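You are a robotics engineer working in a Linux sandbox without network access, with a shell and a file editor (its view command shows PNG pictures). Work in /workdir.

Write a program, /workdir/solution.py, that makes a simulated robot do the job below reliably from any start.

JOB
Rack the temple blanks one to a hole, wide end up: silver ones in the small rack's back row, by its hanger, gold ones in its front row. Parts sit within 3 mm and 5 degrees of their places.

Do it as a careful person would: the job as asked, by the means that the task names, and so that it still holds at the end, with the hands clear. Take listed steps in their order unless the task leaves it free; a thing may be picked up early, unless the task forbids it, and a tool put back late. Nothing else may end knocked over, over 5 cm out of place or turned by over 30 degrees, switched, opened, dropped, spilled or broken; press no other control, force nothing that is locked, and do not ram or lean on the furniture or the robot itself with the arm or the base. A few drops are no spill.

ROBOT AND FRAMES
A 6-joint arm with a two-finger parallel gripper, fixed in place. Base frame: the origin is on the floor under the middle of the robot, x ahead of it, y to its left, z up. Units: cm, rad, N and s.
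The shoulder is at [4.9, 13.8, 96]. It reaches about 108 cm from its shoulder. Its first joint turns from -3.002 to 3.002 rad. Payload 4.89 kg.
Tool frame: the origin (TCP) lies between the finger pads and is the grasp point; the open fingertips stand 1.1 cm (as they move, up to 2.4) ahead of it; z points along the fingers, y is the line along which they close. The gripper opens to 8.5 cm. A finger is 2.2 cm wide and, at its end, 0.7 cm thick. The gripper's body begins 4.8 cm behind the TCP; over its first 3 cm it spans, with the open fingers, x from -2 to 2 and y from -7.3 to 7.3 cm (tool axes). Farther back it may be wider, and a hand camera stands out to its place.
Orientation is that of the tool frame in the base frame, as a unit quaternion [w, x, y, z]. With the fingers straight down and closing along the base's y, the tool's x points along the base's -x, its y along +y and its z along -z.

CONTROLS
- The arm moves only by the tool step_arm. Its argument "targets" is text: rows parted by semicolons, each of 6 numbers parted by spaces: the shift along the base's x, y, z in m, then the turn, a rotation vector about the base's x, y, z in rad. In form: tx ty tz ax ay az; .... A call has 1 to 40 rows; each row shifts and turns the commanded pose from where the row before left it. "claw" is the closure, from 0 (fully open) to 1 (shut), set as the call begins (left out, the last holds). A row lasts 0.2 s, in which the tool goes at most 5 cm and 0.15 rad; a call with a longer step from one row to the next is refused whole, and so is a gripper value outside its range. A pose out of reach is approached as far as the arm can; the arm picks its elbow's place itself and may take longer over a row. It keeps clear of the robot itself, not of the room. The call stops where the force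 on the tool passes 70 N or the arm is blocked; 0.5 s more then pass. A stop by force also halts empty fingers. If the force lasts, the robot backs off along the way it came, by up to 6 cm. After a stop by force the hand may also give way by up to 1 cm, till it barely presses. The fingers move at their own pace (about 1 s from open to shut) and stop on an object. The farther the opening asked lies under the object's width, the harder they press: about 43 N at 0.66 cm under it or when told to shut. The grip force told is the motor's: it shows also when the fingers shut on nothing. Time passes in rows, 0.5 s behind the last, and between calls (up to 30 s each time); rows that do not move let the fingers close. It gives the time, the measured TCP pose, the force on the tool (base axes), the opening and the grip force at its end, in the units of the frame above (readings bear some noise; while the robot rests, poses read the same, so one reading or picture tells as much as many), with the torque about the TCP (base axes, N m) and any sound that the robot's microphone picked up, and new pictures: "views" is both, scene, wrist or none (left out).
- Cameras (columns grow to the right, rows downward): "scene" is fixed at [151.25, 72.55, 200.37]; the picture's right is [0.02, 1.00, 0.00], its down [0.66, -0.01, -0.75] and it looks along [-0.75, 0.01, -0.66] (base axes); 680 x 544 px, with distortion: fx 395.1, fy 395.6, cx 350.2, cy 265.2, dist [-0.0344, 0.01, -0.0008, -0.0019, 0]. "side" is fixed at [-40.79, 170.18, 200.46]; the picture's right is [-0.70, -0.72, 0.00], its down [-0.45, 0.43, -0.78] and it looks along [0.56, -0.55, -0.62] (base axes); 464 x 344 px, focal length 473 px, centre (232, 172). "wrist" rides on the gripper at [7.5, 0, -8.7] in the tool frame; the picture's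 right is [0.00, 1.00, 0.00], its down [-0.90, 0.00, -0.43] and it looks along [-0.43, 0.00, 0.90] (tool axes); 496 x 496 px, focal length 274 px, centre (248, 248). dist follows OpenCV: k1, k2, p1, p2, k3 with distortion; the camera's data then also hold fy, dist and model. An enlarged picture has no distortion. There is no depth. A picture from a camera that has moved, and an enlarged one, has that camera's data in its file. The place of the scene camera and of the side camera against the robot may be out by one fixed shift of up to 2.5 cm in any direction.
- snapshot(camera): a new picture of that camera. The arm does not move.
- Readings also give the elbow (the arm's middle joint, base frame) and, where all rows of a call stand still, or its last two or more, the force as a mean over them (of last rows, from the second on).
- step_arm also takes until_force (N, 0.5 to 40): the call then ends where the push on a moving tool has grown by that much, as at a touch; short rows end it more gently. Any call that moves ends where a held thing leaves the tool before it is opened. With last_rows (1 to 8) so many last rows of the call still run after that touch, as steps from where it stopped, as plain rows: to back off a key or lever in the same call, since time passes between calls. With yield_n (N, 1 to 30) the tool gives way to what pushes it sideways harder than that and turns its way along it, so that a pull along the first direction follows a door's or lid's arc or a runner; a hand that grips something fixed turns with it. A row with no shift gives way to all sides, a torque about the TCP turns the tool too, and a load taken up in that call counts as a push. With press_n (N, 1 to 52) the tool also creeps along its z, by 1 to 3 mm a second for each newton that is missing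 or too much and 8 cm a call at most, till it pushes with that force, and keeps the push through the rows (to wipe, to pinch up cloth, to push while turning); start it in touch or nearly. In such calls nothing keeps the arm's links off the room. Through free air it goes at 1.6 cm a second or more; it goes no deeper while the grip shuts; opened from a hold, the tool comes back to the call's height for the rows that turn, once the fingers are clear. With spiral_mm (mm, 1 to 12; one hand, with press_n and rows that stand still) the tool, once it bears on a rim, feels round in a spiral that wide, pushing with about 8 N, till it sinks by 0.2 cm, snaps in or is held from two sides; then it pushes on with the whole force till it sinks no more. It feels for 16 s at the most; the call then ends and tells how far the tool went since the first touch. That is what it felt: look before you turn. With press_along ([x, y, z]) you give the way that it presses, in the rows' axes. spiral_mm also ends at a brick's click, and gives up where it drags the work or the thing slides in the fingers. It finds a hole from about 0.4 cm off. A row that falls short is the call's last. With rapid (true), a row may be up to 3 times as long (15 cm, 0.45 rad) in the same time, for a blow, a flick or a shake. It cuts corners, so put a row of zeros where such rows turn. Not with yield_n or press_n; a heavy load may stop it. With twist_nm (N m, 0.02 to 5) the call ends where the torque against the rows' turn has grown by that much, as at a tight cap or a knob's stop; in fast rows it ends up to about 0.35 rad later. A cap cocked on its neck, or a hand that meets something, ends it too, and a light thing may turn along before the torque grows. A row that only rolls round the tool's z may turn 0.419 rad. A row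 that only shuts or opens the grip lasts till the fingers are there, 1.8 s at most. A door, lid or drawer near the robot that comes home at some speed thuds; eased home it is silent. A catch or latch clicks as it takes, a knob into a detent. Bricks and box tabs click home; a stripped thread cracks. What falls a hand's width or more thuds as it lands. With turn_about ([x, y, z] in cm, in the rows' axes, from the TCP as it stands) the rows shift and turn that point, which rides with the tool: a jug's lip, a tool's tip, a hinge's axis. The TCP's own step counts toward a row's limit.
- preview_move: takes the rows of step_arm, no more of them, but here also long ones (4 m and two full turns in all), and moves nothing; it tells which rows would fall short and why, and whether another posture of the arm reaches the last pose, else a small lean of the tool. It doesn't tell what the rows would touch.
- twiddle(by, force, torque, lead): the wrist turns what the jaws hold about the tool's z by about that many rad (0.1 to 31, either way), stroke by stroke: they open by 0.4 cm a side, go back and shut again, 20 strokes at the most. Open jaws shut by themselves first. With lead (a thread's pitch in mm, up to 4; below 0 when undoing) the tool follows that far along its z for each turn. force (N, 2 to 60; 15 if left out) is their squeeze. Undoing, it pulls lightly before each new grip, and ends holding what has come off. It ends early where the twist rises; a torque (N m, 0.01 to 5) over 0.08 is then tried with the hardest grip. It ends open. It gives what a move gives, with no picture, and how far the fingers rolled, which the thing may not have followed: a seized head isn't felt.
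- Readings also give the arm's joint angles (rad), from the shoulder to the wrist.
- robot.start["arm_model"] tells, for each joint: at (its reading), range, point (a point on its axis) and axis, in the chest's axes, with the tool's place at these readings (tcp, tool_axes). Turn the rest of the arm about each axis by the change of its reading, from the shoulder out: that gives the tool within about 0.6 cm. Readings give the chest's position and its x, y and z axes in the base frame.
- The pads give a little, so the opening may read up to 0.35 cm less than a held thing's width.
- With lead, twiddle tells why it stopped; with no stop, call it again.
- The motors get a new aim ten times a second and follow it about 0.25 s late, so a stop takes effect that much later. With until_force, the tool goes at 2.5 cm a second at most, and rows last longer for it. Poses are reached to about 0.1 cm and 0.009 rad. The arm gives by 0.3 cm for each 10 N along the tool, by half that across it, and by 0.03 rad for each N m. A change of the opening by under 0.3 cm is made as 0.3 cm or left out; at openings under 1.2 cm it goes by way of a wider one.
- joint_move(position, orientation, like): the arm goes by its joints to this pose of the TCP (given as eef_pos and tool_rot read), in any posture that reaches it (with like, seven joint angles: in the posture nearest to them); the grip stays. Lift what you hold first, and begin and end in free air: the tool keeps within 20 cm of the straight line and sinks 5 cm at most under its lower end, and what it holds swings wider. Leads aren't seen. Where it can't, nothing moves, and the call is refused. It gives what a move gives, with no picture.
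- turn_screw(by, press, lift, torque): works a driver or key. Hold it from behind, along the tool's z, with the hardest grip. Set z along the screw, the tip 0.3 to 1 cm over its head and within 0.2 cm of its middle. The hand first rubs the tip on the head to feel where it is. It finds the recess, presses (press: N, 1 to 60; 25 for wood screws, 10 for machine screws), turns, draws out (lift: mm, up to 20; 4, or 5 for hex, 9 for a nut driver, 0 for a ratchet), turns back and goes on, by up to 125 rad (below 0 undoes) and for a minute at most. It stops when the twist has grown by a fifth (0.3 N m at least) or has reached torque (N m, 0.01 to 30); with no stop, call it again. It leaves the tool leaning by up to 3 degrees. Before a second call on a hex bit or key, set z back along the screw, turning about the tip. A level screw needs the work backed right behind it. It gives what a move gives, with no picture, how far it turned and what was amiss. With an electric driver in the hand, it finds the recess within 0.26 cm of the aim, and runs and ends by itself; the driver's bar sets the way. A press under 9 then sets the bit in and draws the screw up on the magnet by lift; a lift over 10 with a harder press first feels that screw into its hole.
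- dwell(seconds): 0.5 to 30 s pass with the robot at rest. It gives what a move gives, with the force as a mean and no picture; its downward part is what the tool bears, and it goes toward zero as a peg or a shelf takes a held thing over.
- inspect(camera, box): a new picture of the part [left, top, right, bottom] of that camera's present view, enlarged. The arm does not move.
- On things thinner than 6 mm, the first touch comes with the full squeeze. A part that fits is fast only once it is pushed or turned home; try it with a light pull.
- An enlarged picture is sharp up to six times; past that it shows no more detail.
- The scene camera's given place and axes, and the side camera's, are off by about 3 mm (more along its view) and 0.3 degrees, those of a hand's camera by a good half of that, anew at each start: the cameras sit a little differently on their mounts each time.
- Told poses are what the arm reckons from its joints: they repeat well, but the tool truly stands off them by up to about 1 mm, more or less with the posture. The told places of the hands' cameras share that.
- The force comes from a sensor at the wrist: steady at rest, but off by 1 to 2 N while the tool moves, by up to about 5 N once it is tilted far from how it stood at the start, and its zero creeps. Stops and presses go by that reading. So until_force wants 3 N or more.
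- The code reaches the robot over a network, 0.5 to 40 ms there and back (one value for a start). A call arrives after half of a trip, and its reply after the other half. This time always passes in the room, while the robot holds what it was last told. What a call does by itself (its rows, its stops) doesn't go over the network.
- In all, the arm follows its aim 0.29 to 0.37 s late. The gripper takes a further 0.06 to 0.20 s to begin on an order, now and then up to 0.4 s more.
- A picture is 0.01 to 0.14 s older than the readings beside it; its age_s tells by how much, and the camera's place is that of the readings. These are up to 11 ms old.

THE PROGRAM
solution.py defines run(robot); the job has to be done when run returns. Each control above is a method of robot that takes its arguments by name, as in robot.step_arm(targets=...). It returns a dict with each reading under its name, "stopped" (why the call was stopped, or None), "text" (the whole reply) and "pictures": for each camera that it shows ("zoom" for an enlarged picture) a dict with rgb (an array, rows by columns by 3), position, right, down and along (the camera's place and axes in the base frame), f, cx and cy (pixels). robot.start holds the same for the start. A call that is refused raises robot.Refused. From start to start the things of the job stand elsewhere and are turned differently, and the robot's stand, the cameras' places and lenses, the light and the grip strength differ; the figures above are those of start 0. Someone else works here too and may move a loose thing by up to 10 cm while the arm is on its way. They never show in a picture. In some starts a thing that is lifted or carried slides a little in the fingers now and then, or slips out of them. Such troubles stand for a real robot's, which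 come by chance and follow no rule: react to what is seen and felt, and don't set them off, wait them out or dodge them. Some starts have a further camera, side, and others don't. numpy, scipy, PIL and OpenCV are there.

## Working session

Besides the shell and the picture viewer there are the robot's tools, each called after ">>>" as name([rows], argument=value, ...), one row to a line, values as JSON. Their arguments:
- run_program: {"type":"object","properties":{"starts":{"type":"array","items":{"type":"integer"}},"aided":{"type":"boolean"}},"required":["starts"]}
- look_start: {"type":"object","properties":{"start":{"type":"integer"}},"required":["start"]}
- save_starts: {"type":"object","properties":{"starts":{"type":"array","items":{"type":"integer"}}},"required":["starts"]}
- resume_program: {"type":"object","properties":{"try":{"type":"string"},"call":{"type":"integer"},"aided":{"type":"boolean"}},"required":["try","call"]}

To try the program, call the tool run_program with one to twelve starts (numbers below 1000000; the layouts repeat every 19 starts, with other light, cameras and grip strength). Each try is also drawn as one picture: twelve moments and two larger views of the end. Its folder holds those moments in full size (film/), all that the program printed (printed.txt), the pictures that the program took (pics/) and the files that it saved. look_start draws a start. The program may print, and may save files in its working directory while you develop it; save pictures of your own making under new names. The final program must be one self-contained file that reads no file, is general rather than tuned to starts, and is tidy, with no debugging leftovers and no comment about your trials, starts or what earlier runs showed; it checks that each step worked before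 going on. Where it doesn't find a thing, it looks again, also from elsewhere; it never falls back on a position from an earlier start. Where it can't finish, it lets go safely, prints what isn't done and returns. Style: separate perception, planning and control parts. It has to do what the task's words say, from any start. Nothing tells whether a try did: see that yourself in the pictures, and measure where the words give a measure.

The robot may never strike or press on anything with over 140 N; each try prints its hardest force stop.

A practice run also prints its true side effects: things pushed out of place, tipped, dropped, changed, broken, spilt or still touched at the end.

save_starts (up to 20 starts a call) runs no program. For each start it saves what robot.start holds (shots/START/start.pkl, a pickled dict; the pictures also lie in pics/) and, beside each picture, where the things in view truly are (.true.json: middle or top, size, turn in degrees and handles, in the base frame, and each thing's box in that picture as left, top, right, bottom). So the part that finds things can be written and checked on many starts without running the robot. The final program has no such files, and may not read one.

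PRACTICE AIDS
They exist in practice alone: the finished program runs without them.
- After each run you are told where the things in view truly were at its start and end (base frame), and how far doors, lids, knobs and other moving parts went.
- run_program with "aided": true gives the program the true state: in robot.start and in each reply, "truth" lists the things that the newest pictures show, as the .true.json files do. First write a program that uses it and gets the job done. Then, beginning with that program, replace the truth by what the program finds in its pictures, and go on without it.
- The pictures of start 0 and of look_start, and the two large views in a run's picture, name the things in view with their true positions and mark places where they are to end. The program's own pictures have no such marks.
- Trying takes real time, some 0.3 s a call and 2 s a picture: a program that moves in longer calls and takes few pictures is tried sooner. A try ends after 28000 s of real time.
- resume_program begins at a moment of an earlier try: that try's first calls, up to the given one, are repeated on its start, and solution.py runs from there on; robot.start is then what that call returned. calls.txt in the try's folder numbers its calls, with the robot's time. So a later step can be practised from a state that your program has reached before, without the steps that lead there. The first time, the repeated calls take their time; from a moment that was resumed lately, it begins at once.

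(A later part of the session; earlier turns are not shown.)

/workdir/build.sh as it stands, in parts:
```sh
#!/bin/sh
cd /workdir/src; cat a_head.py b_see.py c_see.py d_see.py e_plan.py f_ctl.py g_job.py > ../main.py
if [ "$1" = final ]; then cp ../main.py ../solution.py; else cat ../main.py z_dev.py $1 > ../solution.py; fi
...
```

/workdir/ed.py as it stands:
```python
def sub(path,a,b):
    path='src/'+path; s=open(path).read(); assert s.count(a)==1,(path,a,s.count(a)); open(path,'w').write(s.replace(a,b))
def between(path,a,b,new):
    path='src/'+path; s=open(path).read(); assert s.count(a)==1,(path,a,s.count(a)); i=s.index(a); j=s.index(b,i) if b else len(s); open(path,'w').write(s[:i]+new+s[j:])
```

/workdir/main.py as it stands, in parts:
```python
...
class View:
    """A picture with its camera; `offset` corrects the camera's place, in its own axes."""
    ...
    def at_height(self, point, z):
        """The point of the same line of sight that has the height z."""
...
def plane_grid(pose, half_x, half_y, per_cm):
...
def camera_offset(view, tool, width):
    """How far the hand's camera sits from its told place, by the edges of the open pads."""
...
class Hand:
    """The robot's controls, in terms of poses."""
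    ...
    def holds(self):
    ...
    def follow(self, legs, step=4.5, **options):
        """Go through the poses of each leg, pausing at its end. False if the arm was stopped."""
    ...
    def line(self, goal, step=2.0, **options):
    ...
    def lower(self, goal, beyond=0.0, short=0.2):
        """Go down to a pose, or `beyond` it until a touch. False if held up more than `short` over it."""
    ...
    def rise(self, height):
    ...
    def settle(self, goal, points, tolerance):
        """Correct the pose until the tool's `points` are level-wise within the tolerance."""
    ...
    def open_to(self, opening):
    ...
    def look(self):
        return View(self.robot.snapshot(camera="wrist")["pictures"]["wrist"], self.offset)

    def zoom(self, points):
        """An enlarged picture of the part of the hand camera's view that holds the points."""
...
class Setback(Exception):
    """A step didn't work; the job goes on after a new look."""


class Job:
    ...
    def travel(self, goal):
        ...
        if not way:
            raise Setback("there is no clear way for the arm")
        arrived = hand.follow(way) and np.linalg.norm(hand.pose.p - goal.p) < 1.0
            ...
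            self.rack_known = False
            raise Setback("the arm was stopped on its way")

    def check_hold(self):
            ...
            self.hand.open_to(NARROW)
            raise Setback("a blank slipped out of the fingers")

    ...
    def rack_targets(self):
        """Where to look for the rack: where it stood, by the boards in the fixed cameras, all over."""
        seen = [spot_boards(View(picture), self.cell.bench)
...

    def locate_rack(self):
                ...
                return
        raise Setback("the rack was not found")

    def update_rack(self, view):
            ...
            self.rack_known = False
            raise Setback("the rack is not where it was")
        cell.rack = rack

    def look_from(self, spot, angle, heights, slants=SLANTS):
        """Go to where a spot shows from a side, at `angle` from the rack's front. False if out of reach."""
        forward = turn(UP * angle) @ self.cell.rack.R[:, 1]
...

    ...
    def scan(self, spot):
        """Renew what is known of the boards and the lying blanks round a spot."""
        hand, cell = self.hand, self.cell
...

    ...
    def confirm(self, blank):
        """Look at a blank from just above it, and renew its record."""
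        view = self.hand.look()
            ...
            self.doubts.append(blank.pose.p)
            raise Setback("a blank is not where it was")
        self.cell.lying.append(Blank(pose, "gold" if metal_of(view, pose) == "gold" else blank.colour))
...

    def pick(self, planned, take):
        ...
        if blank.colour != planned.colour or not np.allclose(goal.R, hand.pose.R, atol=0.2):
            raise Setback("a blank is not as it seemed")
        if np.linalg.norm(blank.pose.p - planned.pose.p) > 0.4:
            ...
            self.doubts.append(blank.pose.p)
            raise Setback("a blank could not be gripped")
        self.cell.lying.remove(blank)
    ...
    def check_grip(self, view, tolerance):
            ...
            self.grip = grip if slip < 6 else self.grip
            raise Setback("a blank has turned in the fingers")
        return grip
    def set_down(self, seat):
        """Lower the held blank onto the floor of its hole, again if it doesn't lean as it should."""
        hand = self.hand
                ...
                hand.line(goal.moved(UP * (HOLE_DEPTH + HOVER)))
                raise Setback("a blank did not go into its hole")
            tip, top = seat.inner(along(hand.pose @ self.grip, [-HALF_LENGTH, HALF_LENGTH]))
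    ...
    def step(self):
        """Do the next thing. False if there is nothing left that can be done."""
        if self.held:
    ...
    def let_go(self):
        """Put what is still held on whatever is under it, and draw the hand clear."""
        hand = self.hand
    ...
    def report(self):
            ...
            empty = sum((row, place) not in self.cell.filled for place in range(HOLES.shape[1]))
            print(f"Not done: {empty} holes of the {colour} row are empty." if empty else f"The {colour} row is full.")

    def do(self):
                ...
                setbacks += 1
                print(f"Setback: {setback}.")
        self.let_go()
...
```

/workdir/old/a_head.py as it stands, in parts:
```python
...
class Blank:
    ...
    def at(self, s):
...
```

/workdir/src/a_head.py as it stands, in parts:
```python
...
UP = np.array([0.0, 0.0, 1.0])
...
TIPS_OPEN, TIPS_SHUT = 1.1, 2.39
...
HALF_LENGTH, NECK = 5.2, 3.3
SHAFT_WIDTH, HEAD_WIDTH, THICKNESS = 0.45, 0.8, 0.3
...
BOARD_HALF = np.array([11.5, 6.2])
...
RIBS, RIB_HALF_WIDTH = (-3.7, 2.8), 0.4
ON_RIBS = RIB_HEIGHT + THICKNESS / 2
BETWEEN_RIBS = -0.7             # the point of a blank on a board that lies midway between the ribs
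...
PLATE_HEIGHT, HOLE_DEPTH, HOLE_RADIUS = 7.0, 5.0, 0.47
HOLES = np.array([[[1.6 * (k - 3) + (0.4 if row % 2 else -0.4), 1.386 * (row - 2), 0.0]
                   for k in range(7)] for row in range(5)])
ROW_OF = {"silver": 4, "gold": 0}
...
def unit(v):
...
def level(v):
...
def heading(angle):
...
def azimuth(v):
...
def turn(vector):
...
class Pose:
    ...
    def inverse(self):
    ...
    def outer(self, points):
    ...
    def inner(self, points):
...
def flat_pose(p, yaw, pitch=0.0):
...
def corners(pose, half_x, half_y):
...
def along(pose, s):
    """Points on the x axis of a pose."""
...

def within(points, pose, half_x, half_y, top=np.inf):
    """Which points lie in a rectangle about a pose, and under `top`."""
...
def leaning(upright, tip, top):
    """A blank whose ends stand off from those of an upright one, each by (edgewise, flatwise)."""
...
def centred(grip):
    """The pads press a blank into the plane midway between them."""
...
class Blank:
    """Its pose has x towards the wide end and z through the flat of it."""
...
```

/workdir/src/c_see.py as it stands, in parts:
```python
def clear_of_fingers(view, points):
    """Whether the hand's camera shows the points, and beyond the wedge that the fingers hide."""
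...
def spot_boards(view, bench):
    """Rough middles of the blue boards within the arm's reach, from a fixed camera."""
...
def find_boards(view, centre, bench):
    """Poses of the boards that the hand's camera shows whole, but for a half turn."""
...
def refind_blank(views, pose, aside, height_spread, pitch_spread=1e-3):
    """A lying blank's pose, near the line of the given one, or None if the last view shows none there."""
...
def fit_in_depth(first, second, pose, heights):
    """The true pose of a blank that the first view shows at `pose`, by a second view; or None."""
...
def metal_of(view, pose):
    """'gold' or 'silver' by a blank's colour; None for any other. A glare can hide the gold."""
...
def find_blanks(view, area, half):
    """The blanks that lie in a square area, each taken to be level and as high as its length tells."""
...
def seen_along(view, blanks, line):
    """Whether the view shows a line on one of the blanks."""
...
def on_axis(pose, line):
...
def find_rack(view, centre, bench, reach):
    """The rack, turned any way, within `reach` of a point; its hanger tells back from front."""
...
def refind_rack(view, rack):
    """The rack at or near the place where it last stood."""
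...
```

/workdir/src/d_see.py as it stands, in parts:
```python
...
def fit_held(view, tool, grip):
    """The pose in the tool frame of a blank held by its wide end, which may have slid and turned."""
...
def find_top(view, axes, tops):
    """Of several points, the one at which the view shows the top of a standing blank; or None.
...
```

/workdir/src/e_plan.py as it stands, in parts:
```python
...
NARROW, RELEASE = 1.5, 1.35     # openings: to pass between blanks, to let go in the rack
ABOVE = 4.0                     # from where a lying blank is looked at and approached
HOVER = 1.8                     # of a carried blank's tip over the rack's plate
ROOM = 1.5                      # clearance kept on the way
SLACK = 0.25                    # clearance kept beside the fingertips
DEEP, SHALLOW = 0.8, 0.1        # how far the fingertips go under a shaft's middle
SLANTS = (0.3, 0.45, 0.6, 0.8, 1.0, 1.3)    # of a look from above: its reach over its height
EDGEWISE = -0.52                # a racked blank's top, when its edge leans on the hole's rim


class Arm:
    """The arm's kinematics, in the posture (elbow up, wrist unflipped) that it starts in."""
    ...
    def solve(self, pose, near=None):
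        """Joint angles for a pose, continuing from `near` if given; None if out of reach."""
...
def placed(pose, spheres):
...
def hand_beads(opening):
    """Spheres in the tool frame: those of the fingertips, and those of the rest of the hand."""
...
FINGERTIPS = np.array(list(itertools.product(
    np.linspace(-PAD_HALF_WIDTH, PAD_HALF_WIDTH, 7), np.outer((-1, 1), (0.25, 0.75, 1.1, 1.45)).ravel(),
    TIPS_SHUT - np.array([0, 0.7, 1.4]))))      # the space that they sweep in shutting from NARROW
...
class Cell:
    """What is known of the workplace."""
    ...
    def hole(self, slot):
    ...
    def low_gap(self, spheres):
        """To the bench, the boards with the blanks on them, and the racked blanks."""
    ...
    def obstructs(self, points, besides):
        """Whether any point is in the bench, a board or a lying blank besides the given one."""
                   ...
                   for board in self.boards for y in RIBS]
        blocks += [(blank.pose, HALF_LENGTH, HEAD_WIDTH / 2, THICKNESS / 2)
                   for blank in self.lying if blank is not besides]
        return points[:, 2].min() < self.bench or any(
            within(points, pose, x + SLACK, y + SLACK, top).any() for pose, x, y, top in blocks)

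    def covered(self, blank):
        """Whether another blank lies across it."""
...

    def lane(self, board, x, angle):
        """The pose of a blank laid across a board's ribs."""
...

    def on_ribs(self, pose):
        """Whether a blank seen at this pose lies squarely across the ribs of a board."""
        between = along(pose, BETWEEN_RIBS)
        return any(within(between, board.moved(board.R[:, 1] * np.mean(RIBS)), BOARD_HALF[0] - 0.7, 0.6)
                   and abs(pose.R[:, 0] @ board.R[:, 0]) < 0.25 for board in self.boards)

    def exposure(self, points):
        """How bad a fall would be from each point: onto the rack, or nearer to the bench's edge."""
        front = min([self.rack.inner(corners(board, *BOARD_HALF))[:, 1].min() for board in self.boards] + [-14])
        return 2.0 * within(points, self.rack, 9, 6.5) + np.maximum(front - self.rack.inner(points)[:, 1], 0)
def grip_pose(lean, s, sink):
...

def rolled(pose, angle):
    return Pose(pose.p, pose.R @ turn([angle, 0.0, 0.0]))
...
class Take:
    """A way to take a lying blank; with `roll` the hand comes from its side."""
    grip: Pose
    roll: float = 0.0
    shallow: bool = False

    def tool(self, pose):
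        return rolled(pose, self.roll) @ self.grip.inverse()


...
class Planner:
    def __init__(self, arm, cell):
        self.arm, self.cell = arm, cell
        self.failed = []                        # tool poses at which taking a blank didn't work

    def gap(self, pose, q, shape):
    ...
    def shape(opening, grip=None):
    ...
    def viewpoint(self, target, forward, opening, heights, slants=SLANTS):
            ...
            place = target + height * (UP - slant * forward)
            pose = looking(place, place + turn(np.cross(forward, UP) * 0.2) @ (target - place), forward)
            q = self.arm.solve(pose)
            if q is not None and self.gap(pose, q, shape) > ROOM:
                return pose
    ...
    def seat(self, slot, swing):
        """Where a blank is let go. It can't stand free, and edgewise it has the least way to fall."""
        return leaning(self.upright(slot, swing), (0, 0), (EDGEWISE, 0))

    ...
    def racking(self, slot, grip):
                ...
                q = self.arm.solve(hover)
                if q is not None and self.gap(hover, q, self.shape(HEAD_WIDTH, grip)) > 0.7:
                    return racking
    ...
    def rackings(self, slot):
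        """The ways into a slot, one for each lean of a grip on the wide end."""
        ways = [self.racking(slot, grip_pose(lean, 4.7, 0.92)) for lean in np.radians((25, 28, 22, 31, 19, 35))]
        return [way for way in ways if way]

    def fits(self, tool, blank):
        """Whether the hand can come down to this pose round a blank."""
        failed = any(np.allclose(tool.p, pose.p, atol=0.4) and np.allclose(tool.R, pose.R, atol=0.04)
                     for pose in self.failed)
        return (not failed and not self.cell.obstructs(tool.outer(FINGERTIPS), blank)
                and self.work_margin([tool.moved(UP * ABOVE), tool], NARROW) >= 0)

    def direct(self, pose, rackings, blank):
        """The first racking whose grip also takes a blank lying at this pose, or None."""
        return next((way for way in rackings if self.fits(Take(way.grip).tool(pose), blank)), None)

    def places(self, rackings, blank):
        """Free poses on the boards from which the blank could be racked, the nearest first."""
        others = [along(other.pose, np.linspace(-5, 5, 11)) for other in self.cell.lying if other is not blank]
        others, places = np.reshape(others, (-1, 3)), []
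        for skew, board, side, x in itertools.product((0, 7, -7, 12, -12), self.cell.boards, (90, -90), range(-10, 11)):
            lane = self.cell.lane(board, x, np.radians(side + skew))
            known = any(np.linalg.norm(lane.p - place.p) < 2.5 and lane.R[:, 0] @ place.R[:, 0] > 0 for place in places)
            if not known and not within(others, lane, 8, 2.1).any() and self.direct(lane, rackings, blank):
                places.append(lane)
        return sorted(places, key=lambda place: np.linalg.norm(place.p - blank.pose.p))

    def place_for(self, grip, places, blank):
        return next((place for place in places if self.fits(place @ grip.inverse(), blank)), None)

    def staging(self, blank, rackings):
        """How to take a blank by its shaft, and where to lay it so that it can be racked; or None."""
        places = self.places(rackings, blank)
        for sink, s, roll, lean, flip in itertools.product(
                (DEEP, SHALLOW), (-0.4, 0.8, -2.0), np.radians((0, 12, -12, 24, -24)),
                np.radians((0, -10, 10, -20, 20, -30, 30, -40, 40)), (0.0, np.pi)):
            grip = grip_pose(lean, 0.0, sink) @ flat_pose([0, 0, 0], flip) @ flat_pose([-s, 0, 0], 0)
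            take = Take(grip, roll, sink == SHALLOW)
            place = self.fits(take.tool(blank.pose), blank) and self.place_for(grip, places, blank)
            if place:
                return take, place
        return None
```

```bash
cd /workdir && python - <<'EOF'
from ed import *
P='e_plan.py'
sub(P,'''EDGEWISE = -0.52                # a racked blank's top, when its edge leans on the hole's rim
''','''LEAN = (-0.08, -0.45)           # a racked blank's tip and top, when its edge leans on the hole's rim
''')
sub(P,'SLACK = 0.25   ','SLACK = 0.2    ')
sub(P,'''        blocks += [(blank.pose, HALF_LENGTH, HEAD_WIDTH / 2, THICKNESS / 2)
                   for blank in self.lying if blank is not besides]
''','''        for pose in (blank.pose for blank in self.lying if blank is not besides):
            blocks += [(pose, HALF_LENGTH, SHAFT_WIDTH / 2, THICKNESS / 2),
                       (Pose(along(pose, (HALF_LENGTH + NECK) / 2), pose.R), (HALF_LENGTH - NECK) / 2,
                        HEAD_WIDTH / 2, THICKNESS / 2)]
''')
between(P,'    def covered','    def lane','''    def missing(self):
        return len(ROW_OF) * HOLES.shape[1] - len(self.filled) - len(self.lying)

    def room(self, points, besides):
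        """How far, level-wise, each point is from the lying blanks besides the given one."""
        others = [np.full((1, 3), 1e3)] + [axis_points(blank.pose) for blank in self.lying if blank is not besides]
        return np.linalg.norm((points[:, None] - np.vstack(others))[..., :2], axis=-1).min(1)

    def covered(self, blank):
        """Whether another blank lies across it."""
        for other in self.lying:
            points = axis_points(other.pose)
            crossing = points[within(points, blank.pose, HALF_LENGTH, SHAFT_WIDTH)]
            if other is not blank and len(crossing) and blank.pose.inner(crossing)[:, 2].mean() > 0.1:
                return True
        return False

''')
between(P,'    def on_ribs','    def exposure','''    def on_ribs(self, pose):
        """Whether a blank at this pose lies level and squarely across the ribs of a board."""
        between = along(pose, BETWEEN_RIBS)
        level_there = np.abs(along(pose, [-HALF_LENGTH, HALF_LENGTH])[:, 2] - self.bench - ON_RIBS).max() < 0.2
        return level_there and any(
            within(between, board.moved(board.R[:, 1] * np.mean(RIBS)), BOARD_HALF[0] - 0.7, 0.8)
            and abs(pose.R[:, 0] @ board.R[:, 0]) < 0.3 for board in self.boards)

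''')
sub(P,'''def rolled(pose, angle):''','''def lifted(tool, height):
    """The tool's pose higher up, but in the plane between its fingers."""
    across = tool.R[:, 1]
    return tool.moved(height * unit(UP - across * across[2]))


def rolled(pose, angle):''')
sub(P,'''    """A way to take a lying blank; with `roll` the hand comes from its side."""
    grip: Pose
    roll: float = 0.0
    shallow: bool = False

    def tool(self, pose):
        return rolled(pose, self.roll) @ self.grip.inverse()
''','''    """A way to take a lying blank; the hand may come from its side (`roll`) or off centre (`aside`)."""
    grip: Pose
    width: float
    roll: float = 0.0
    aside: float = 0.0
    shallow: bool = False

    def tool(self, pose):
        return rolled(pose, self.roll) @ self.grip.moved([0, self.aside, 0]).inverse()
''')
sub(P,'''        self.failed = []                        # tool poses at which taking a blank didn't work
''','''        self.failed = []                        # tool poses that couldn't be reached or were of no use

    def tried(self, tool):
        return any(np.allclose(tool.p, pose.p, atol=0.3) and np.allclose(tool.R, pose.R, atol=0.04)
                   for pose in self.failed)
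''')
sub(P,'''0.2) @ (target - place), forward)
            q = self.arm.solve(pose)
            if q is not None and self.gap(pose, q, shape) > ROOM:''','''0.25) @ (target - place), forward)
            q = self.arm.solve(pose)
            if q is not None and self.gap(pose, q, shape) > ROOM and not self.tried(pose):''')
sub(P,'(0, 0), (EDGEWISE, 0))','(LEAN[0], 0), (LEAN[1], 0))')
sub(P,'''self.shape(HEAD_WIDTH, grip)) > 0.7:''','''self.shape(HEAD_WIDTH, grip)) > 0.7 and not self.tried(hover):''')
sub(P,'''        ways = [self.racking(slot, grip_pose(lean, 4.7, 0.92)) for lean in np.radians((25, 28, 22, 31, 19, 35))]
        return [way for way in ways if way]
''','''        return [way for way in (self.racking(slot, grip) for grip in HEAD_GRIPS) if way]

    def extraction(self, pose):
        """A grip on the wide end of a standing blank with which the hand can draw it out, or None."""
        for grip in HEAD_GRIPS:
            tool = pose @ grip.inverse()
            poses = [tool.moved(pose.R[:, 2] * 3 + UP), tool, tool.moved(UP * (HOLE_DEPTH + HOVER))]
            fingers = placed(tool, hand_beads(NARROW)[0])
            if self.work_margin(poses, NARROW) >= 0 and self.cell.low_gap(fingers) > -0.5 and not self.tried(poses[0]):
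                return grip
        return None
''')
sub(P,'''def lifted(tool''','''HEAD_GRIPS = [grip_pose(lean, 4.7, 0.92) for lean in np.radians((25, 28, 22, 31, 19, 35))]


def lifted(tool''')
between(P,'    def fits(',None,'''    def fits(self, tool, blank):
        """Whether the hand can come down to this pose round a blank."""
        return (not self.cell.obstructs(tool.outer(FINGERTIPS), blank) and not self.tried(lifted(tool, ABOVE))
                and self.work_margin([lifted(tool, ABOVE), tool], NARROW) >= 0)

    def direct(self, pose, rackings, blank):
        """The first racking whose grip also takes a blank lying at this pose, or None."""
        return next((way for way in rackings if self.fits(pose @ way.grip.inverse(), blank)), None)

    def lanes(self, blank):
        """The free poses across the ribs of the boards, the squarest first."""
        options = itertools.product((0, 7, -7, 12, -12), self.cell.boards, (90, -90), range(-10, 11))
        lanes = [self.cell.lane(board, x, np.radians(side + skew)) for skew, board, side, x in options]
        return [lane for lane in lanes if self.cell.room(along(lane, np.linspace(-6.5, 6.5, 14)), blank).min() > 2.1]

    def places(self, rackings, blank):
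        """Free lanes, the nearest first; where there are rackings, those from which one is possible."""
        places = []
        for lane in self.lanes(blank):
            known = any(np.linalg.norm(lane.p - place.p) < 2.5 and lane.R[:, 0] @ place.R[:, 0] > 0 for place in places)
            if not known and (not rackings or self.direct(lane, rackings, blank)):
                places.append(lane)
        return sorted(places, key=lambda place: np.linalg.norm(place.p - blank.pose.p))

    def place_for(self, grip, places, blank):
        return next((place for place in places if self.fits(place @ grip.inverse(), blank)), None)

    def staging(self, blank, places):
        """How to take a blank by its shaft, and at which of the places to lay it; or None."""
        grips = [(grip_pose(lean, 0.0, sink) @ flat_pose([0, 0, 0], flip) @ flat_pose([-s, 0, 0], 0), sink)
                 for sink, s, lean, flip in itertools.product(
                     (DEEP, SHALLOW), (-0.4, 0.8, -2.0, 1.9, -3.4),
                     np.radians((0, -10, 10, -20, 20, -30, 30, -40, 40)), (0.0, np.pi))]
        for roll, aside in ((0, 0), (0, 0.3), (0, -0.3), (0.2, 0), (-0.2, 0), (0.4, 0), (-0.4, 0)):
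            takes = [Take(grip, SHAFT_WIDTH, roll, aside, sink == SHALLOW) for grip, sink in grips]
            for take in takes:
                place = self.fits(take.tool(blank.pose), blank) and self.place_for(take.grip, places, blank)
                if place:
                    return take, place
                if place is None:
                    grips = [(grip, sink) for grip, sink in grips if grip is not take.grip]
        return None

    def nudge(self, blanks, least_gain):
        """A pose for the shut fingertips on one of the blanks, and a shift that drags it clear; or None."""
        cell, options = self.cell, []
        for blank, side, distance in itertools.product(blanks, (-1, 1), (1.0, 1.5, 2.0, 2.5)):
            away, points = side * blank.pose.R[:, 1], axis_points(blank.pose)
            before, after = (np.minimum(cell.room(points + d * away, blank), 2.5).mean() for d in (0, distance))
            if after - before >= least_gain:
                options.append((after - before - 0.05 * distance, blank, away, distance))
        for _, blank, away, distance in sorted(options, key=lambda option: -option[0]):
            for s, lean, flip in itertools.product((-0.7, 1.5, -2.9), np.radians((0, 20, -20, 35, -35)), (0.0, np.pi)):
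                grip = grip_pose(lean, 0.0, -THICKNESS / 2) @ flat_pose([0, 0, 0], flip) @ flat_pose([-s, 0, 0], 0)
                tool = (blank.pose @ grip.inverse()).moved(0.6 * away)
                footprint = along(blank.pose, np.linspace(s - 1.1, s + 1.1, 5))[:, None] + np.outer((0, 0.6, 1.2), away)
                poses = [tool.moved(UP * ABOVE), tool, tool.moved(distance * away)]
                if (cell.room(footprint.reshape(-1, 3), blank).min() > 0.35 and not self.tried(poses[0])
                        and self.work_margin(poses, 0.0) >= 0):
                    return tool, distance * away
        return None

    def crowd(self, blanks):
        """The blanks that lie close to any of these, and these themselves."""
        points = np.vstack([axis_points(blank.pose) for blank in blanks])
        return [other for other in self.cell.lying if within(points, other.pose, HALF_LENGTH + 1.5, 2.0).any()]


''')
sub('a_head.py','''def within(''','''def axis_points(pose):
    return along(pose, np.linspace(-HALF_LENGTH, HALF_LENGTH, 35))


def within(''')
EOF
cat > src/g_job.py <<'EOF'
# ======================================================================================
# The job
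# ======================================================================================

MOST_STEPS, MOST_SETBACKS, MOST_TRIES = 400, 60, 4
SCAN_HALF = 14.0                # of the square that one look at the bench takes in
MOST_SLIP = 0.45                # of a held blank's tip, for it still to find its hole
MOST_LEAN = (0.72, 0.5)         # of a racked blank's top: in all, and flatwise


class Setback(Exception):
    """A step didn't work; the job goes on after a new look."""


class Job:
    def __init__(self, robot):
        self.robot, self.hand, self.cell = robot, Hand(robot), Cell()
        self.planner = Planner(Arm(robot.start), self.cell)
        self.held = self.grip = None            # the blank in the hand, as it was taken, and its pose there
        self.rack_known = False
        self.doubts = []                        # spots to be looked at before going on
        self.looked = []                        # spots that have been looked at
        self.search = None                      # spots left to be searched for a missing blank
        self.tries = Counter()                  # of getting each slot filled

    def travel(self, goal):
        hand = self.hand
        way = self.planner.route(hand.joints, goal, hand.width, self.grip)
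        arrived = way and hand.follow(way) and np.linalg.norm(hand.pose.p - goal.p) < 1.0
        self.check_hold()
        if not arrived:
            self.planner.failed.append(goal)
            self.rack_known &= not way
            raise Setback("the arm was stopped on its way" if way else "there is no clear way for the arm")

    def check_hold(self):
        if self.held and not self.hand.holds():
            self.doubts.append((self.hand.pose @ self.grip).p)
            self.held = self.grip = self.search = None
            self.hand.open_to(NARROW)
            raise Setback("a blank slipped out of the fingers")

    # ---- looking ----

    def rack_targets(self):
        """Where to look for the rack: where it stood, by the boards in the fixed cameras, all over."""
        seen = [spot_boards(View(picture), self.cell.bench)
                for name, picture in self.robot.start["pictures"].items() if name != "wrist"]
        last = [self.cell.rack.p - UP * PLATE_HEIGHT] if self.cell.rack else []
        pairs = [np.mean(spots, 0) for spots in seen if len(spots) == 2 and np.linalg.norm(spots[0] - spots[1]) < 65]
        sweep = [75 * heading(angle) + UP * self.cell.bench for angle in np.radians((0, 40, -40, 80, -80))]
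        return last + pairs + [spot for spots in seen for spot in spots] + sweep

    def locate_rack(self):
        hand, cell = self.hand, self.cell
        for target in self.rack_targets():
            pose = self.planner.viewpoint(target, level(target), hand.width, (44, 48))
            if pose is None:
                continue
            self.travel(pose)
            view = hand.look()
            rack = find_rack(view, target, cell.bench, 30)
            offset = rack and (hand.offset if cell.rack else camera_offset(view, hand.pose, hand.width))
            if offset is None:
                continue
            hand.offset = offset
            rack = find_rack(hand.zoom(corners(rack, 10, 10)), rack.p, cell.bench, 3)
            if rack:
                if cell.rack is None:
                    cell.bench = rack.p[2] - PLATE_HEIGHT
                    self.doubts += spot_boards(view, cell.bench)
                    hand.open_to(NARROW)
                cell.rack, self.rack_known = rack, True
                return
        raise Setback("the rack was not found")

    def update_rack(self, view):
        cell = self.cell
        rack = refind_rack(view, cell.rack)
        if rack is None or np.linalg.norm(rack.p - cell.rack.p) > 1.0:
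            self.rack_known = False
            raise Setback("the rack is not where it was")
        cell.rack = rack

    def look_from(self, spot, angle, heights, slants=SLANTS):
        """Go to where a spot shows from a side, at `angle` from the rack's front. False if out of reach."""
        forward = turn(UP * angle) @ self.cell.rack.R[:, 1]
        pose = self.planner.viewpoint(spot, forward, self.hand.width, heights, slants)
        if pose:
            self.travel(pose)
        return bool(pose)

    def note_boards(self, view, spot, blanks):
        cell = self.cell
        for board in find_boards(view, spot, cell.bench):
            earlier = [old for old in cell.boards if np.linalg.norm(old.p - board.p) < 15]
            hints = [old.R[:, 1] for old in earlier] or [
                blank.pose.R[:, 0] for blank in blanks if within(blank.pose.p, board, *BOARD_HALF)]
            if hints:
                flip = np.pi * (np.sum(hints, 0) @ board.R[:, 1] < 0)
                cell.boards = [old for old in cell.boards if old not in earlier] + [board @ flat_pose([0, 0, 0], flip)]
            moved = not any(np.linalg.norm(old.p - board.p) < 1.0 for old in earlier)
            if moved and all(np.linalg.norm((board.p - other)[:2]) > 5 for other in [spot] + self.doubts):
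                self.doubts.append(board.p)

    def place_on_ribs(self, view, blank):
        """The true pose of a blank that looks as if it lay squarely on the ribs; or None."""
        pose = Pose(view.at_height(blank.pose.p, self.cell.bench + ON_RIBS), blank.pose.R)
        if abs(pose.p[2] - blank.pose.p[2]) < 0.8 and self.cell.on_ribs(pose):
            return refind_blank([view], pose, 0.15, 0.05)
        return None

    def place_stray(self, first, blank):
        """The true pose of a blank that may lie anyhow, by a second look from elsewhere; or None."""
        pose = blank.pose
        across, sight = self.cell.rack.R.T @ pose.R[:, 1], first.camera.p - pose.p
        heights = self.cell.bench + np.arange(0, PLATE_HEIGHT + 2.5, 0.15)
        for angle in (0, 0.5, -0.5, 1, -1, 1.5, -1.5, 2, -2):
            parallax = np.multiply(SLANTS, heading(angle + np.pi / 2) @ across) + sight @ pose.R[:, 1] / sight[2]
            if self.look_from(pose.p, angle, (22, 28, 34), np.compress(np.abs(parallax[:4]) > 0.35, SLANTS[:4])):
                second = self.hand.zoom(corners(pose, 8, 4))
                pose = fit_in_depth(first, second, pose, heights)
                return pose if pose and metal_of(second, pose) else None
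        return None

    def scan(self, spot):
        """Renew what is known of the boards and the lying blanks round a spot."""
        hand, cell = self.hand, self.cell
        area = Pose(np.array([*spot[:2], cell.bench + ON_RIBS]), cell.rack.R)
        repeats = sum(np.linalg.norm(area.p - earlier) < 6 for earlier in self.looked)
        self.looked.append(area.p)
        if not any(self.look_from(area.p, angle, (28, 34, 42)) for angle in np.roll((0, 0.6, -0.6), -repeats)):
            return
        whole, close = hand.look(), hand.zoom(corners(area, SCAN_HALF, SCAN_HALF))
        seen = find_blanks(close, area, SCAN_HALF)
        self.note_boards(whole, area.p, seen)
        if within(cell.rack.p, area, SCAN_HALF, SCAN_HALF):
            seen += [blank for blank in find_blanks(close, cell.rack.moved(UP * THICKNESS / 2), 10)
                     if not seen_along(close, seen, blank.pose)]
        found = []
        for blank in seen:
            pose = not crossed(close, blank, seen) and self.place_on_ribs(close, blank) or self.place_stray(close, blank)
            if pose and not any(on_axis(other.pose, pose) for other in found):
                found.append(Blank(pose, blank.colour))
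        cell.lying = found + [old for old in cell.lying
                              if not any(on_axis(old.pose, new.pose) for new in found)
                              and not (within(old.pose.p, area, 9, 9) and clear_of_fingers(close, axis_points(old.pose)).all())]

    def look_at_tops(self, spot, swing, slants):
        """A close view of the rack and the tops of its blanks, from in front of their flats; or None."""
        rack = self.cell.rack
        if not self.look_from(spot + UP * 2.0, -swing, (15, 18), slants):
            return None
        view = self.hand.zoom(np.vstack([corners(rack, 6, 3.5), corners(rack.moved(UP * 6), 6, 3.5)]))
        self.update_rack(view)
        return view

    def search_rack(self):
        """Look for a blank that has fallen into a hole, and draw it out."""
        cell, planner = self.cell, self.planner
        for swing in (0.9, 0.0, -0.9):
            view = self.look_at_tops(cell.rack.p, swing, (1.1, 0.9, 1.4))
            if view:
                tops = plane_grid(cell.rack.moved(UP * STANDING), 6.5, 4.0, 16).reshape(-1, 3)
                for slot, its_swing in cell.filled.items():
                    tops = tops[np.linalg.norm(tops - along(planner.seat(slot, its_swing), HALF_LENGTH), axis=1) > 0.75]
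                axes = planner.upright((0, 0), swing).R
                top, score = find_top(view, axes, tops)
                if score > SURE_TOP and self.extract(Pose(top - UP * HALF_LENGTH, axes), "silver"):
                    return

    def search_on(self):
        """Look at the next spot at which a missing blank may be. False if there is none left."""
        cell = self.cell
        if self.search is None:
            last = self.looked[-1] if self.looked else cell.rack.p
            grid = [cell.rack.outer([x, y, 0]) for y in (-12, 2, -26, 18) for x in (0, -18, 18, -36, 36)]
            grid.sort(key=lambda spot: np.linalg.norm(spot - last))
            again = [last] + [board.p for board in cell.boards]
            self.search = again + grid[:4] + [None] + again + grid[4:]
        if not self.search:
            return False
        spot = self.search.pop(0)
        if spot is None:
            self.search_rack()
        else:
            self.scan(spot)
        return True

    # ---- handling ----

    def confirm(self, blank):
        """Look at a blank from just above it, and renew its record."""
        view = self.hand.look()
        self.cell.lying.remove(blank)
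        pose = refind_blank([view], blank.pose, 0.5, 0.15)
        colour = pose and metal_of(view, pose)
        if colour is None:
            self.doubts.append(blank.pose.p)
            self.search = None
            raise Setback("a blank is not where it was")
        self.cell.lying.append(Blank(pose, "gold" if colour == "gold" else blank.colour))
        return self.cell.lying[-1]

    def pick(self, planned, take):
        hand, cell, planner = self.hand, self.cell, self.planner
        above = lifted(take.tool(planned.pose), ABOVE)
        self.travel(above)
        planner.failed.append(above)
        blank = self.confirm(planned)
        goal = take.tool(blank.pose)
        if blank.colour != planned.colour or not np.allclose(goal.R, hand.pose.R, atol=0.2):
            raise Setback("a blank is not as it seemed")
        if np.linalg.norm(blank.pose.p - planned.pose.p) > 0.4:
            if not planner.fits(goal, blank):
                raise Setback("a blank is not where it was")
            hand.line(lifted(goal, 2.5))
        arrived = hand.lower(goal, beyond=0.3 * take.shallow, short=0.15 if take.shallow else 0.25)
        if arrived:
            if not take.shallow:
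                hand.settle(goal, [[0, 0, TIPS_SHUT]], 0.2)
            hand.open_to(0)
        if not hand.holds() or not -0.13 < hand.width - take.width < 0.05:
            on_edge_or_paired = hand.holds()
            hand.open_to(NARROW)
            hand.line(lifted(hand.pose, ABOVE))
            self.doubts.append(blank.pose.p)
            if on_edge_or_paired:
                self.nudge([blank], -np.inf)
            raise Setback("a blank could not be gripped")
        planner.failed.remove(above)
        if len(planner.crowd([blank])) > 1:
            self.doubts.append(blank.pose.p)
        cell.lying.remove(blank)
        self.held, self.grip = blank, centred(hand.pose.inverse() @ rolled(blank.pose, take.roll))
        hand.rise(ABOVE)
        self.check_hold()

    def nudge(self, blanks, least_gain):
        """Drag one of the blanks aside under a fingertip. False if that isn't possible."""
        hand, way = self.hand, self.planner.nudge(blanks, least_gain)
        if way:
            tool, shift = way
            self.travel(tool.moved(UP * ABOVE))
            self.planner.failed.append(tool.moved(UP * ABOVE))
            self.doubts.append(tool.p)
            hand.open_to(0)
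            if hand.lower(tool, beyond=0.5, short=0.5):
                hand.line(hand.pose.moved(shift), 0.4, until_force=12)
            hand.rise(ABOVE)
            hand.open_to(NARROW)
        return bool(way)

    def lay(self, place):
        hand = self.hand
        goal = place @ self.grip.inverse()
        self.travel(lifted(goal, ABOVE))
        arrived = hand.lower(goal, beyond=0.05, short=0.3)
        self.check_hold()
        pose = hand.pose @ self.grip
        hand.open_to(NARROW)
        if arrived:
            self.cell.lying.append(Blank(flat_pose([*pose.p[:2], place.p[2]], azimuth(pose.R[:, 0])), self.held.colour))
        else:
            self.doubts.append(place.p)
        self.held = self.grip = None
        hand.rise(ABOVE)

    def put_down(self):
        """Lay the blank in the hand on a board, if possible where it can be racked from."""
        planner, slot = self.planner, self.next_slot(self.held.colour)
        for rackings in (slot and planner.rackings(slot), None):
            place = planner.place_for(self.grip, planner.places(rackings, self.held), None)
            if place:
                return self.lay(place)
        spot = planner.drop_spot(self.grip, self.held)
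        if spot is None:
            raise Setback("there is no place to lay a blank")
        self.travel(spot)
        self.doubts.append((spot @ self.grip).p)
        self.let_go()

    def check_grip(self, racking):
        """Look at the held blank by the rack, and once more from higher up if it seems to have slipped."""
        hand = self.hand
        for again in (False, True):
            if again:
                hand.rise(2.5)
                self.check_hold()
            grip = fit_held(hand.zoom(corners(hand.pose @ self.grip, 7, 1)), hand.pose, self.grip)
            slip = along(self.grip.inverse() @ grip, -HALF_LENGTH) - along(flat_pose([0, 0, 0], 0), -HALF_LENGTH)
            if -slip[2] < MOST_SLIP * (1 if self.tries[racking.slot] < MOST_TRIES else 3):
                return
        self.grip = grip
        raise Setback("a blank has turned in the fingers")

    def set_down(self, seat):
        """Lower the held blank onto the floor of its hole, again if it doesn't lean as it should."""
        hand = self.hand
        goal = seat @ self.grip.inverse()
        for attempt in range(4):
            if attempt:
                hand.rise(0.6)
            if not hand.lower(goal, beyond=0.6):
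                self.check_hold()
                hand.line(goal.moved(UP * (HOLE_DEPTH + HOVER)))
                raise Setback("a blank did not go into its hole")
            tip, top = seat.inner(along(hand.pose @ self.grip, [-HALF_LENGTH, HALF_LENGTH]))
            if abs(tip[1]) < 0.09 and abs(top[1]) < 0.15 and abs(tip[2]) < 0.12 and abs(top[2] - tip[2]) < 0.15:
                return

    def insert(self, racking):
        hand, planner = self.hand, self.planner
        self.travel(planner.hover(racking))
        view = hand.look()
        self.update_rack(view)
        self.tries[racking.slot] += 1
        self.check_grip(racking)
        colour = metal_of(view, hand.pose @ self.grip, standing=True)
        if colour != self.held.colour:
            self.held = Blank(self.held.pose, colour)
            raise Setback("a blank is not as it seemed")
        seat = planner.seat(racking.slot, racking.swing)
        over = seat.moved(UP * (HOLE_DEPTH + 0.7)) @ self.grip.inverse()
        hand.line(over)
        hand.settle(over, along(self.grip, [-HALF_LENGTH, HALF_LENGTH]), 0.1)
        self.check_hold()
        self.set_down(seat)
        self.check_hold()
        hand.open_to(RELEASE)
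        self.held = self.grip = None
        self.cell.filled[racking.slot] = racking.swing
        hand.line(hand.pose.moved(seat.R[:, 2] * 4 + UP), step=1.0)

    def extract(self, pose, colour):
        """Draw a standing blank out of its hole. False if it can't be got at."""
        hand, grip = self.hand, self.planner.extraction(pose)
        if grip is None:
            return False
        goal = pose @ grip.inverse()
        before = goal.moved(pose.R[:, 2] * 3 + UP)
        self.travel(before)
        hand.open_to(NARROW)
        if hand.line(goal, 0.4, until_force=3.5):
            hand.open_to(0)
        if not hand.holds():
            hand.open_to(NARROW)
            hand.line(before, 1.0)
            return False
        self.held, self.grip = Blank(pose, colour), centred(hand.pose.inverse() @ pose)
        hand.line(hand.pose.moved(UP * (HOLE_DEPTH + HOVER)), 0.6)
        return True

    def check_seat(self, slot, colour):
        """Look at a blank just racked, and take it out again if it stands askew."""
        cell, swing = self.cell, self.cell.filled[slot]
        for slants in ((1.1, 0.9, 1.4), (0.8, 0.65, 1.6)):
            view = self.look_at_tops(cell.hole(slot), swing, slants)
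            upright = self.planner.upright(slot, swing)
            tops = plane_grid(flat_pose(along(upright, HALF_LENGTH), 0), 1.4, 1.4, 25).reshape(-1, 3)
            tops = tops[np.linalg.norm(upright.inner(tops)[:, 1:], axis=1) < 1.4]
            top, score = find_top(view, upright.R, tops) if view else (None, 0.0)
            if score > LIKELY_TOP:
                break
        else:
            return
        lean = upright.inner(top)[1:]
        if (np.linalg.norm(lean) > MOST_LEAN[0] or abs(lean[1]) > MOST_LEAN[1]) and self.tries[slot] < 2 * MOST_TRIES:
            del cell.filled[slot]
            try:
                self.extract(leaning(upright, (0, 0), lean), colour)
            finally:
                if not self.held:
                    cell.filled[slot] = swing
            raise Setback("a blank stood askew in its hole")

    # ---- the order of work ----

    def next_slot(self, colour):
        slots = [(ROW_OF[colour], place) for place in reversed(range(HOLES.shape[1]))]
        return next((slot for slot in slots if slot not in self.cell.filled), None)

    def rack_one(self, blanks, rackings):
        """Rack the first of the blanks that lies ready for it. False if none does."""
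        for blank in blanks:
            racking = self.cell.on_ribs(blank.pose) and self.planner.direct(blank.pose, rackings, blank)
            if racking:
                self.pick(blank, Take(racking.grip, HEAD_WIDTH))
                self.insert(racking)
                self.planner.failed.clear()
                self.check_seat(racking.slot, blank.colour)
                return True
        return False

    def move_one(self, blanks, rackings):
        """Move the first of the blanks that can be taken to a free lane. False if none can."""
        for blank in blanks:
            staging = self.planner.staging(blank, self.planner.places(rackings, blank))
            if staging:
                take, place = staging
                self.pick(blank, take)
                self.lay(place)
                return True
        return False

    def work_on(self, colour, slot):
        """Rack a blank, or bring one nearer to that. False if nothing can be done for the colour."""
        cell, planner = self.cell, self.planner
        blanks = sorted((b for b in cell.lying if b.colour == colour), key=lambda b: np.linalg.norm(b.pose.p))
        rackings = blanks and planner.rackings(slot)
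        if not rackings:
            return False
        free, crowd = [blank for blank in blanks if not cell.covered(blank)], planner.crowd(blanks)
        in_the_way = [blank for blank in crowd if blank not in blanks and not cell.covered(blank)]
        return (self.rack_one(free, rackings) or self.move_one(free, rackings) or self.move_one(in_the_way, None)
                or self.move_one([blank for blank in blanks if blank not in free], rackings)
                or self.nudge(crowd, 0.2) or self.nudge(blanks, -np.inf))

    def step(self):
        """Do the next thing. False if there is nothing left that can be done."""
        if self.held:
            self.put_down()
        elif not self.rack_known:
            self.locate_rack()
        elif self.doubts:
            self.scan(self.doubts.pop(0))
        elif self.cell.missing() <= 0 or not self.search_on():
            slots = {colour: self.next_slot(colour) for colour in ROW_OF}
            return any(self.work_on(colour, slot) or self.search_on() for colour, slot in slots.items() if slot)
        return True

    def let_go(self):
        """Put what is still held on whatever is under it, and draw the hand clear."""
        hand = self.hand
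        if hand.holds():
            hand.lower(hand.pose.moved(UP * (self.cell.bench - hand.pose.p[2])))
            hand.open_to(NARROW)
            hand.rise(ABOVE)
        self.held = self.grip = None

    def report(self):
        for colour, row in ROW_OF.items():
            empty = sum((row, place) not in self.cell.filled for place in range(HOLES.shape[1]))
            print(f"Not done: {empty} holes of the {colour} row are empty." if empty else f"The {colour} row is full.")

    def do(self):
        setbacks = 0
        for _ in range(MOST_STEPS):
            try:
                if setbacks >= MOST_SETBACKS or not self.step():
                    break
            except (Setback, self.robot.Refused) as setback:
                setbacks += 1
                print(f"Setback: {setback}.")
        self.let_go()
        self.report()


def run(robot):
    Job(robot).do()
EOF
cat t_col.py t_plan.py | head -90
```

```text
from dv import *
import pickle
D=[]
for p in sorted(glob.glob('runs/00[78]*')):
    run=os.path.basename(p); P,log=pics(run)
    for n in P:
        e=log[n-1]
        if not (('pick' in e['who'][1] and n%2) or e['who'][:2]==['zoom','scan_board']): continue
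        v=view(P,log,n)
        for t in blanks(e):
            if t['tilt']<85: continue
            for sg in (0,):
                pose=flat_pose(t['centre'],np.radians(t['yaw']+90))
                if not clear_of_fingers(v,pose.outer([[-5,0,0],[5,0,0]])).all(): continue
                pose=fit_blank([v],match_blank(v,pose),0.15)
                if pose is None: continue
                pts=np.array([[[s,y,0.15] for s in np.linspace(-4.6,4.8,40)] for y in (-0.1,0,0.1)])
                D.append((run,n,t['name'][0],v.colours(pose.outer(pts)).reshape(-1,3)))
pickle.dump(D,open('col.pkl','wb')); print(len(D))
import glob,sys,pickle,json,time
from main import *
np.set_printoptions(precision=2,suppress=True,linewidth=200)
def truth(s):
    T={}
    for cam in ('scene','side','wrist'):
        t=json.load(open(f'shots/{s}/pics/000_{cam}.true.json'))
        t=t if isinstance(t,list) else t.get('things',t)
        for x in t:
            if 'centre' in x: T[(x['name'],tuple(x['centre']))]=x
    return list(T.values())
def world(s):
    st=pickle.load(open(f'shots/{s}/start.pkl','rb')); T=truth(s); cell=Cell()
    cell.lying=[Blank(flat_pose(x['centre'],np.radians(x['yaw']+90)),x['name'].split()[0]) for x in T if 'temple blank' in x['name']]
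    R=turn(UP*np.radians(-45)); cell.lying.sort(key=lambda b:b.pose.p@R[:,0])
    for g in (cell.lying[:7],cell.lying[7:]):
        p=np.mean([b.pose.p for b in g],0); a=azimuth(np.mean([b.pose.R[:,0] for b in g],0))
        cell.boards.append(flat_pose([*(p-0.25*heading(a))[:2],76],a-np.pi/2))
    p=np.mean([b.p for b in cell.boards],0)+5*R[:,1]
    for f in glob.glob('runs/*/log.json'):
        if int(f.split('start')[1].split('/')[0])%19==s:
            r=[e['rack'] for e in json.load(open(f))['log'] if 'rack' in e]
            if r: p=np.array(r[0][0]); break
    cell.rack=Pose(np.array([*p[:2],83.]),R)
    return st,cell,Planner(Arm(st),cell)
if __name__=='__main__':
  for s in map(int,sys.argv[1:]):
    st,cell,pl=world(s); out=''; t0=time.time(); q=np.array(st['joint angles'])[JOINTS]; n0=len(cell.lying); onr=sum(cell.on_ribs(b.pose) for b in cell.lying); expo=[]
    def go(goal,op,grip=None):
        global q,out
        way=goal and pl.route(q,goal,op,grip)
        if not way: out+='!'; 
        elif grip:
            P=np.array([(p@grip).p for l in way for p in l]); expo.append([within(P,cell.rack,8,5).sum()*2,cell.rack.inner(P)[:,1].min()])
        if goal: q=pl.arm.solve(goal)
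    for b in cell.boards:
        for a in (0,0.6,-0.6): out+='.' if pl.viewpoint(b.p+2*UP,turn(UP*a)@cell.rack.R[:,1],1.5,(28,34,42)) else 'v'
    for colour,row in ROW_OF.items():
        for k in range(6,-1,-1):
            slot=(row,k); rk=pl.rackings(slot); out+=' '
            for it in range(2):
                bl=sorted((b for b in cell.lying if b.colour==colour),key=lambda b:np.linalg.norm(b.pose.p))
                d=next(((b,w) for b in bl if (w:=pl.direct(b.pose,rk,b))),None)
                if d: break
                d2=next(((b,w) for b in bl if (w:=pl.staging(b,rk))),None)
                if not d2: out+='X'; break
                b,(take,place)=d2; out+='s'+('h' if take.shallow else '')+('r' if take.roll else '')
                go(take.tool(b.pose).moved(UP*ABOVE),1.5); cell.lying.remove(b); go((place@take.grip.inverse()).moved(UP*ABOVE),0.4,take.grip); cell.lying.append(Blank(place,colour))
            if d:
                b,w=d; go(Take(w.grip).tool(b.pose).moved(UP*ABOVE),1.5); cell.lying.remove(b); go(pl.hover(w),0.76,w.grip)
                seat=pl.seat(slot,w.swing); cell.filled[slot]=w.swing; q=pl.arm.solve((seat@w.grip.inverse()).moved(seat.R[:,2]*4+UP),q)
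                up=pl.upright(slot,w.swing); out+=str(len(rk))
                if q is None: out+='Q'; q=pl.arm.solve(pl.hover(w))
                go(pl.viewpoint(along(up,2.0),-up.R[:,2],1.35,(15,18),(1.1,0.9,1.4)),1.35)
    print(s,n0,onr,out,round(time.time()-t0),np.mean(expo,0),np.min(expo,0)[1].round(),flush=True)
```

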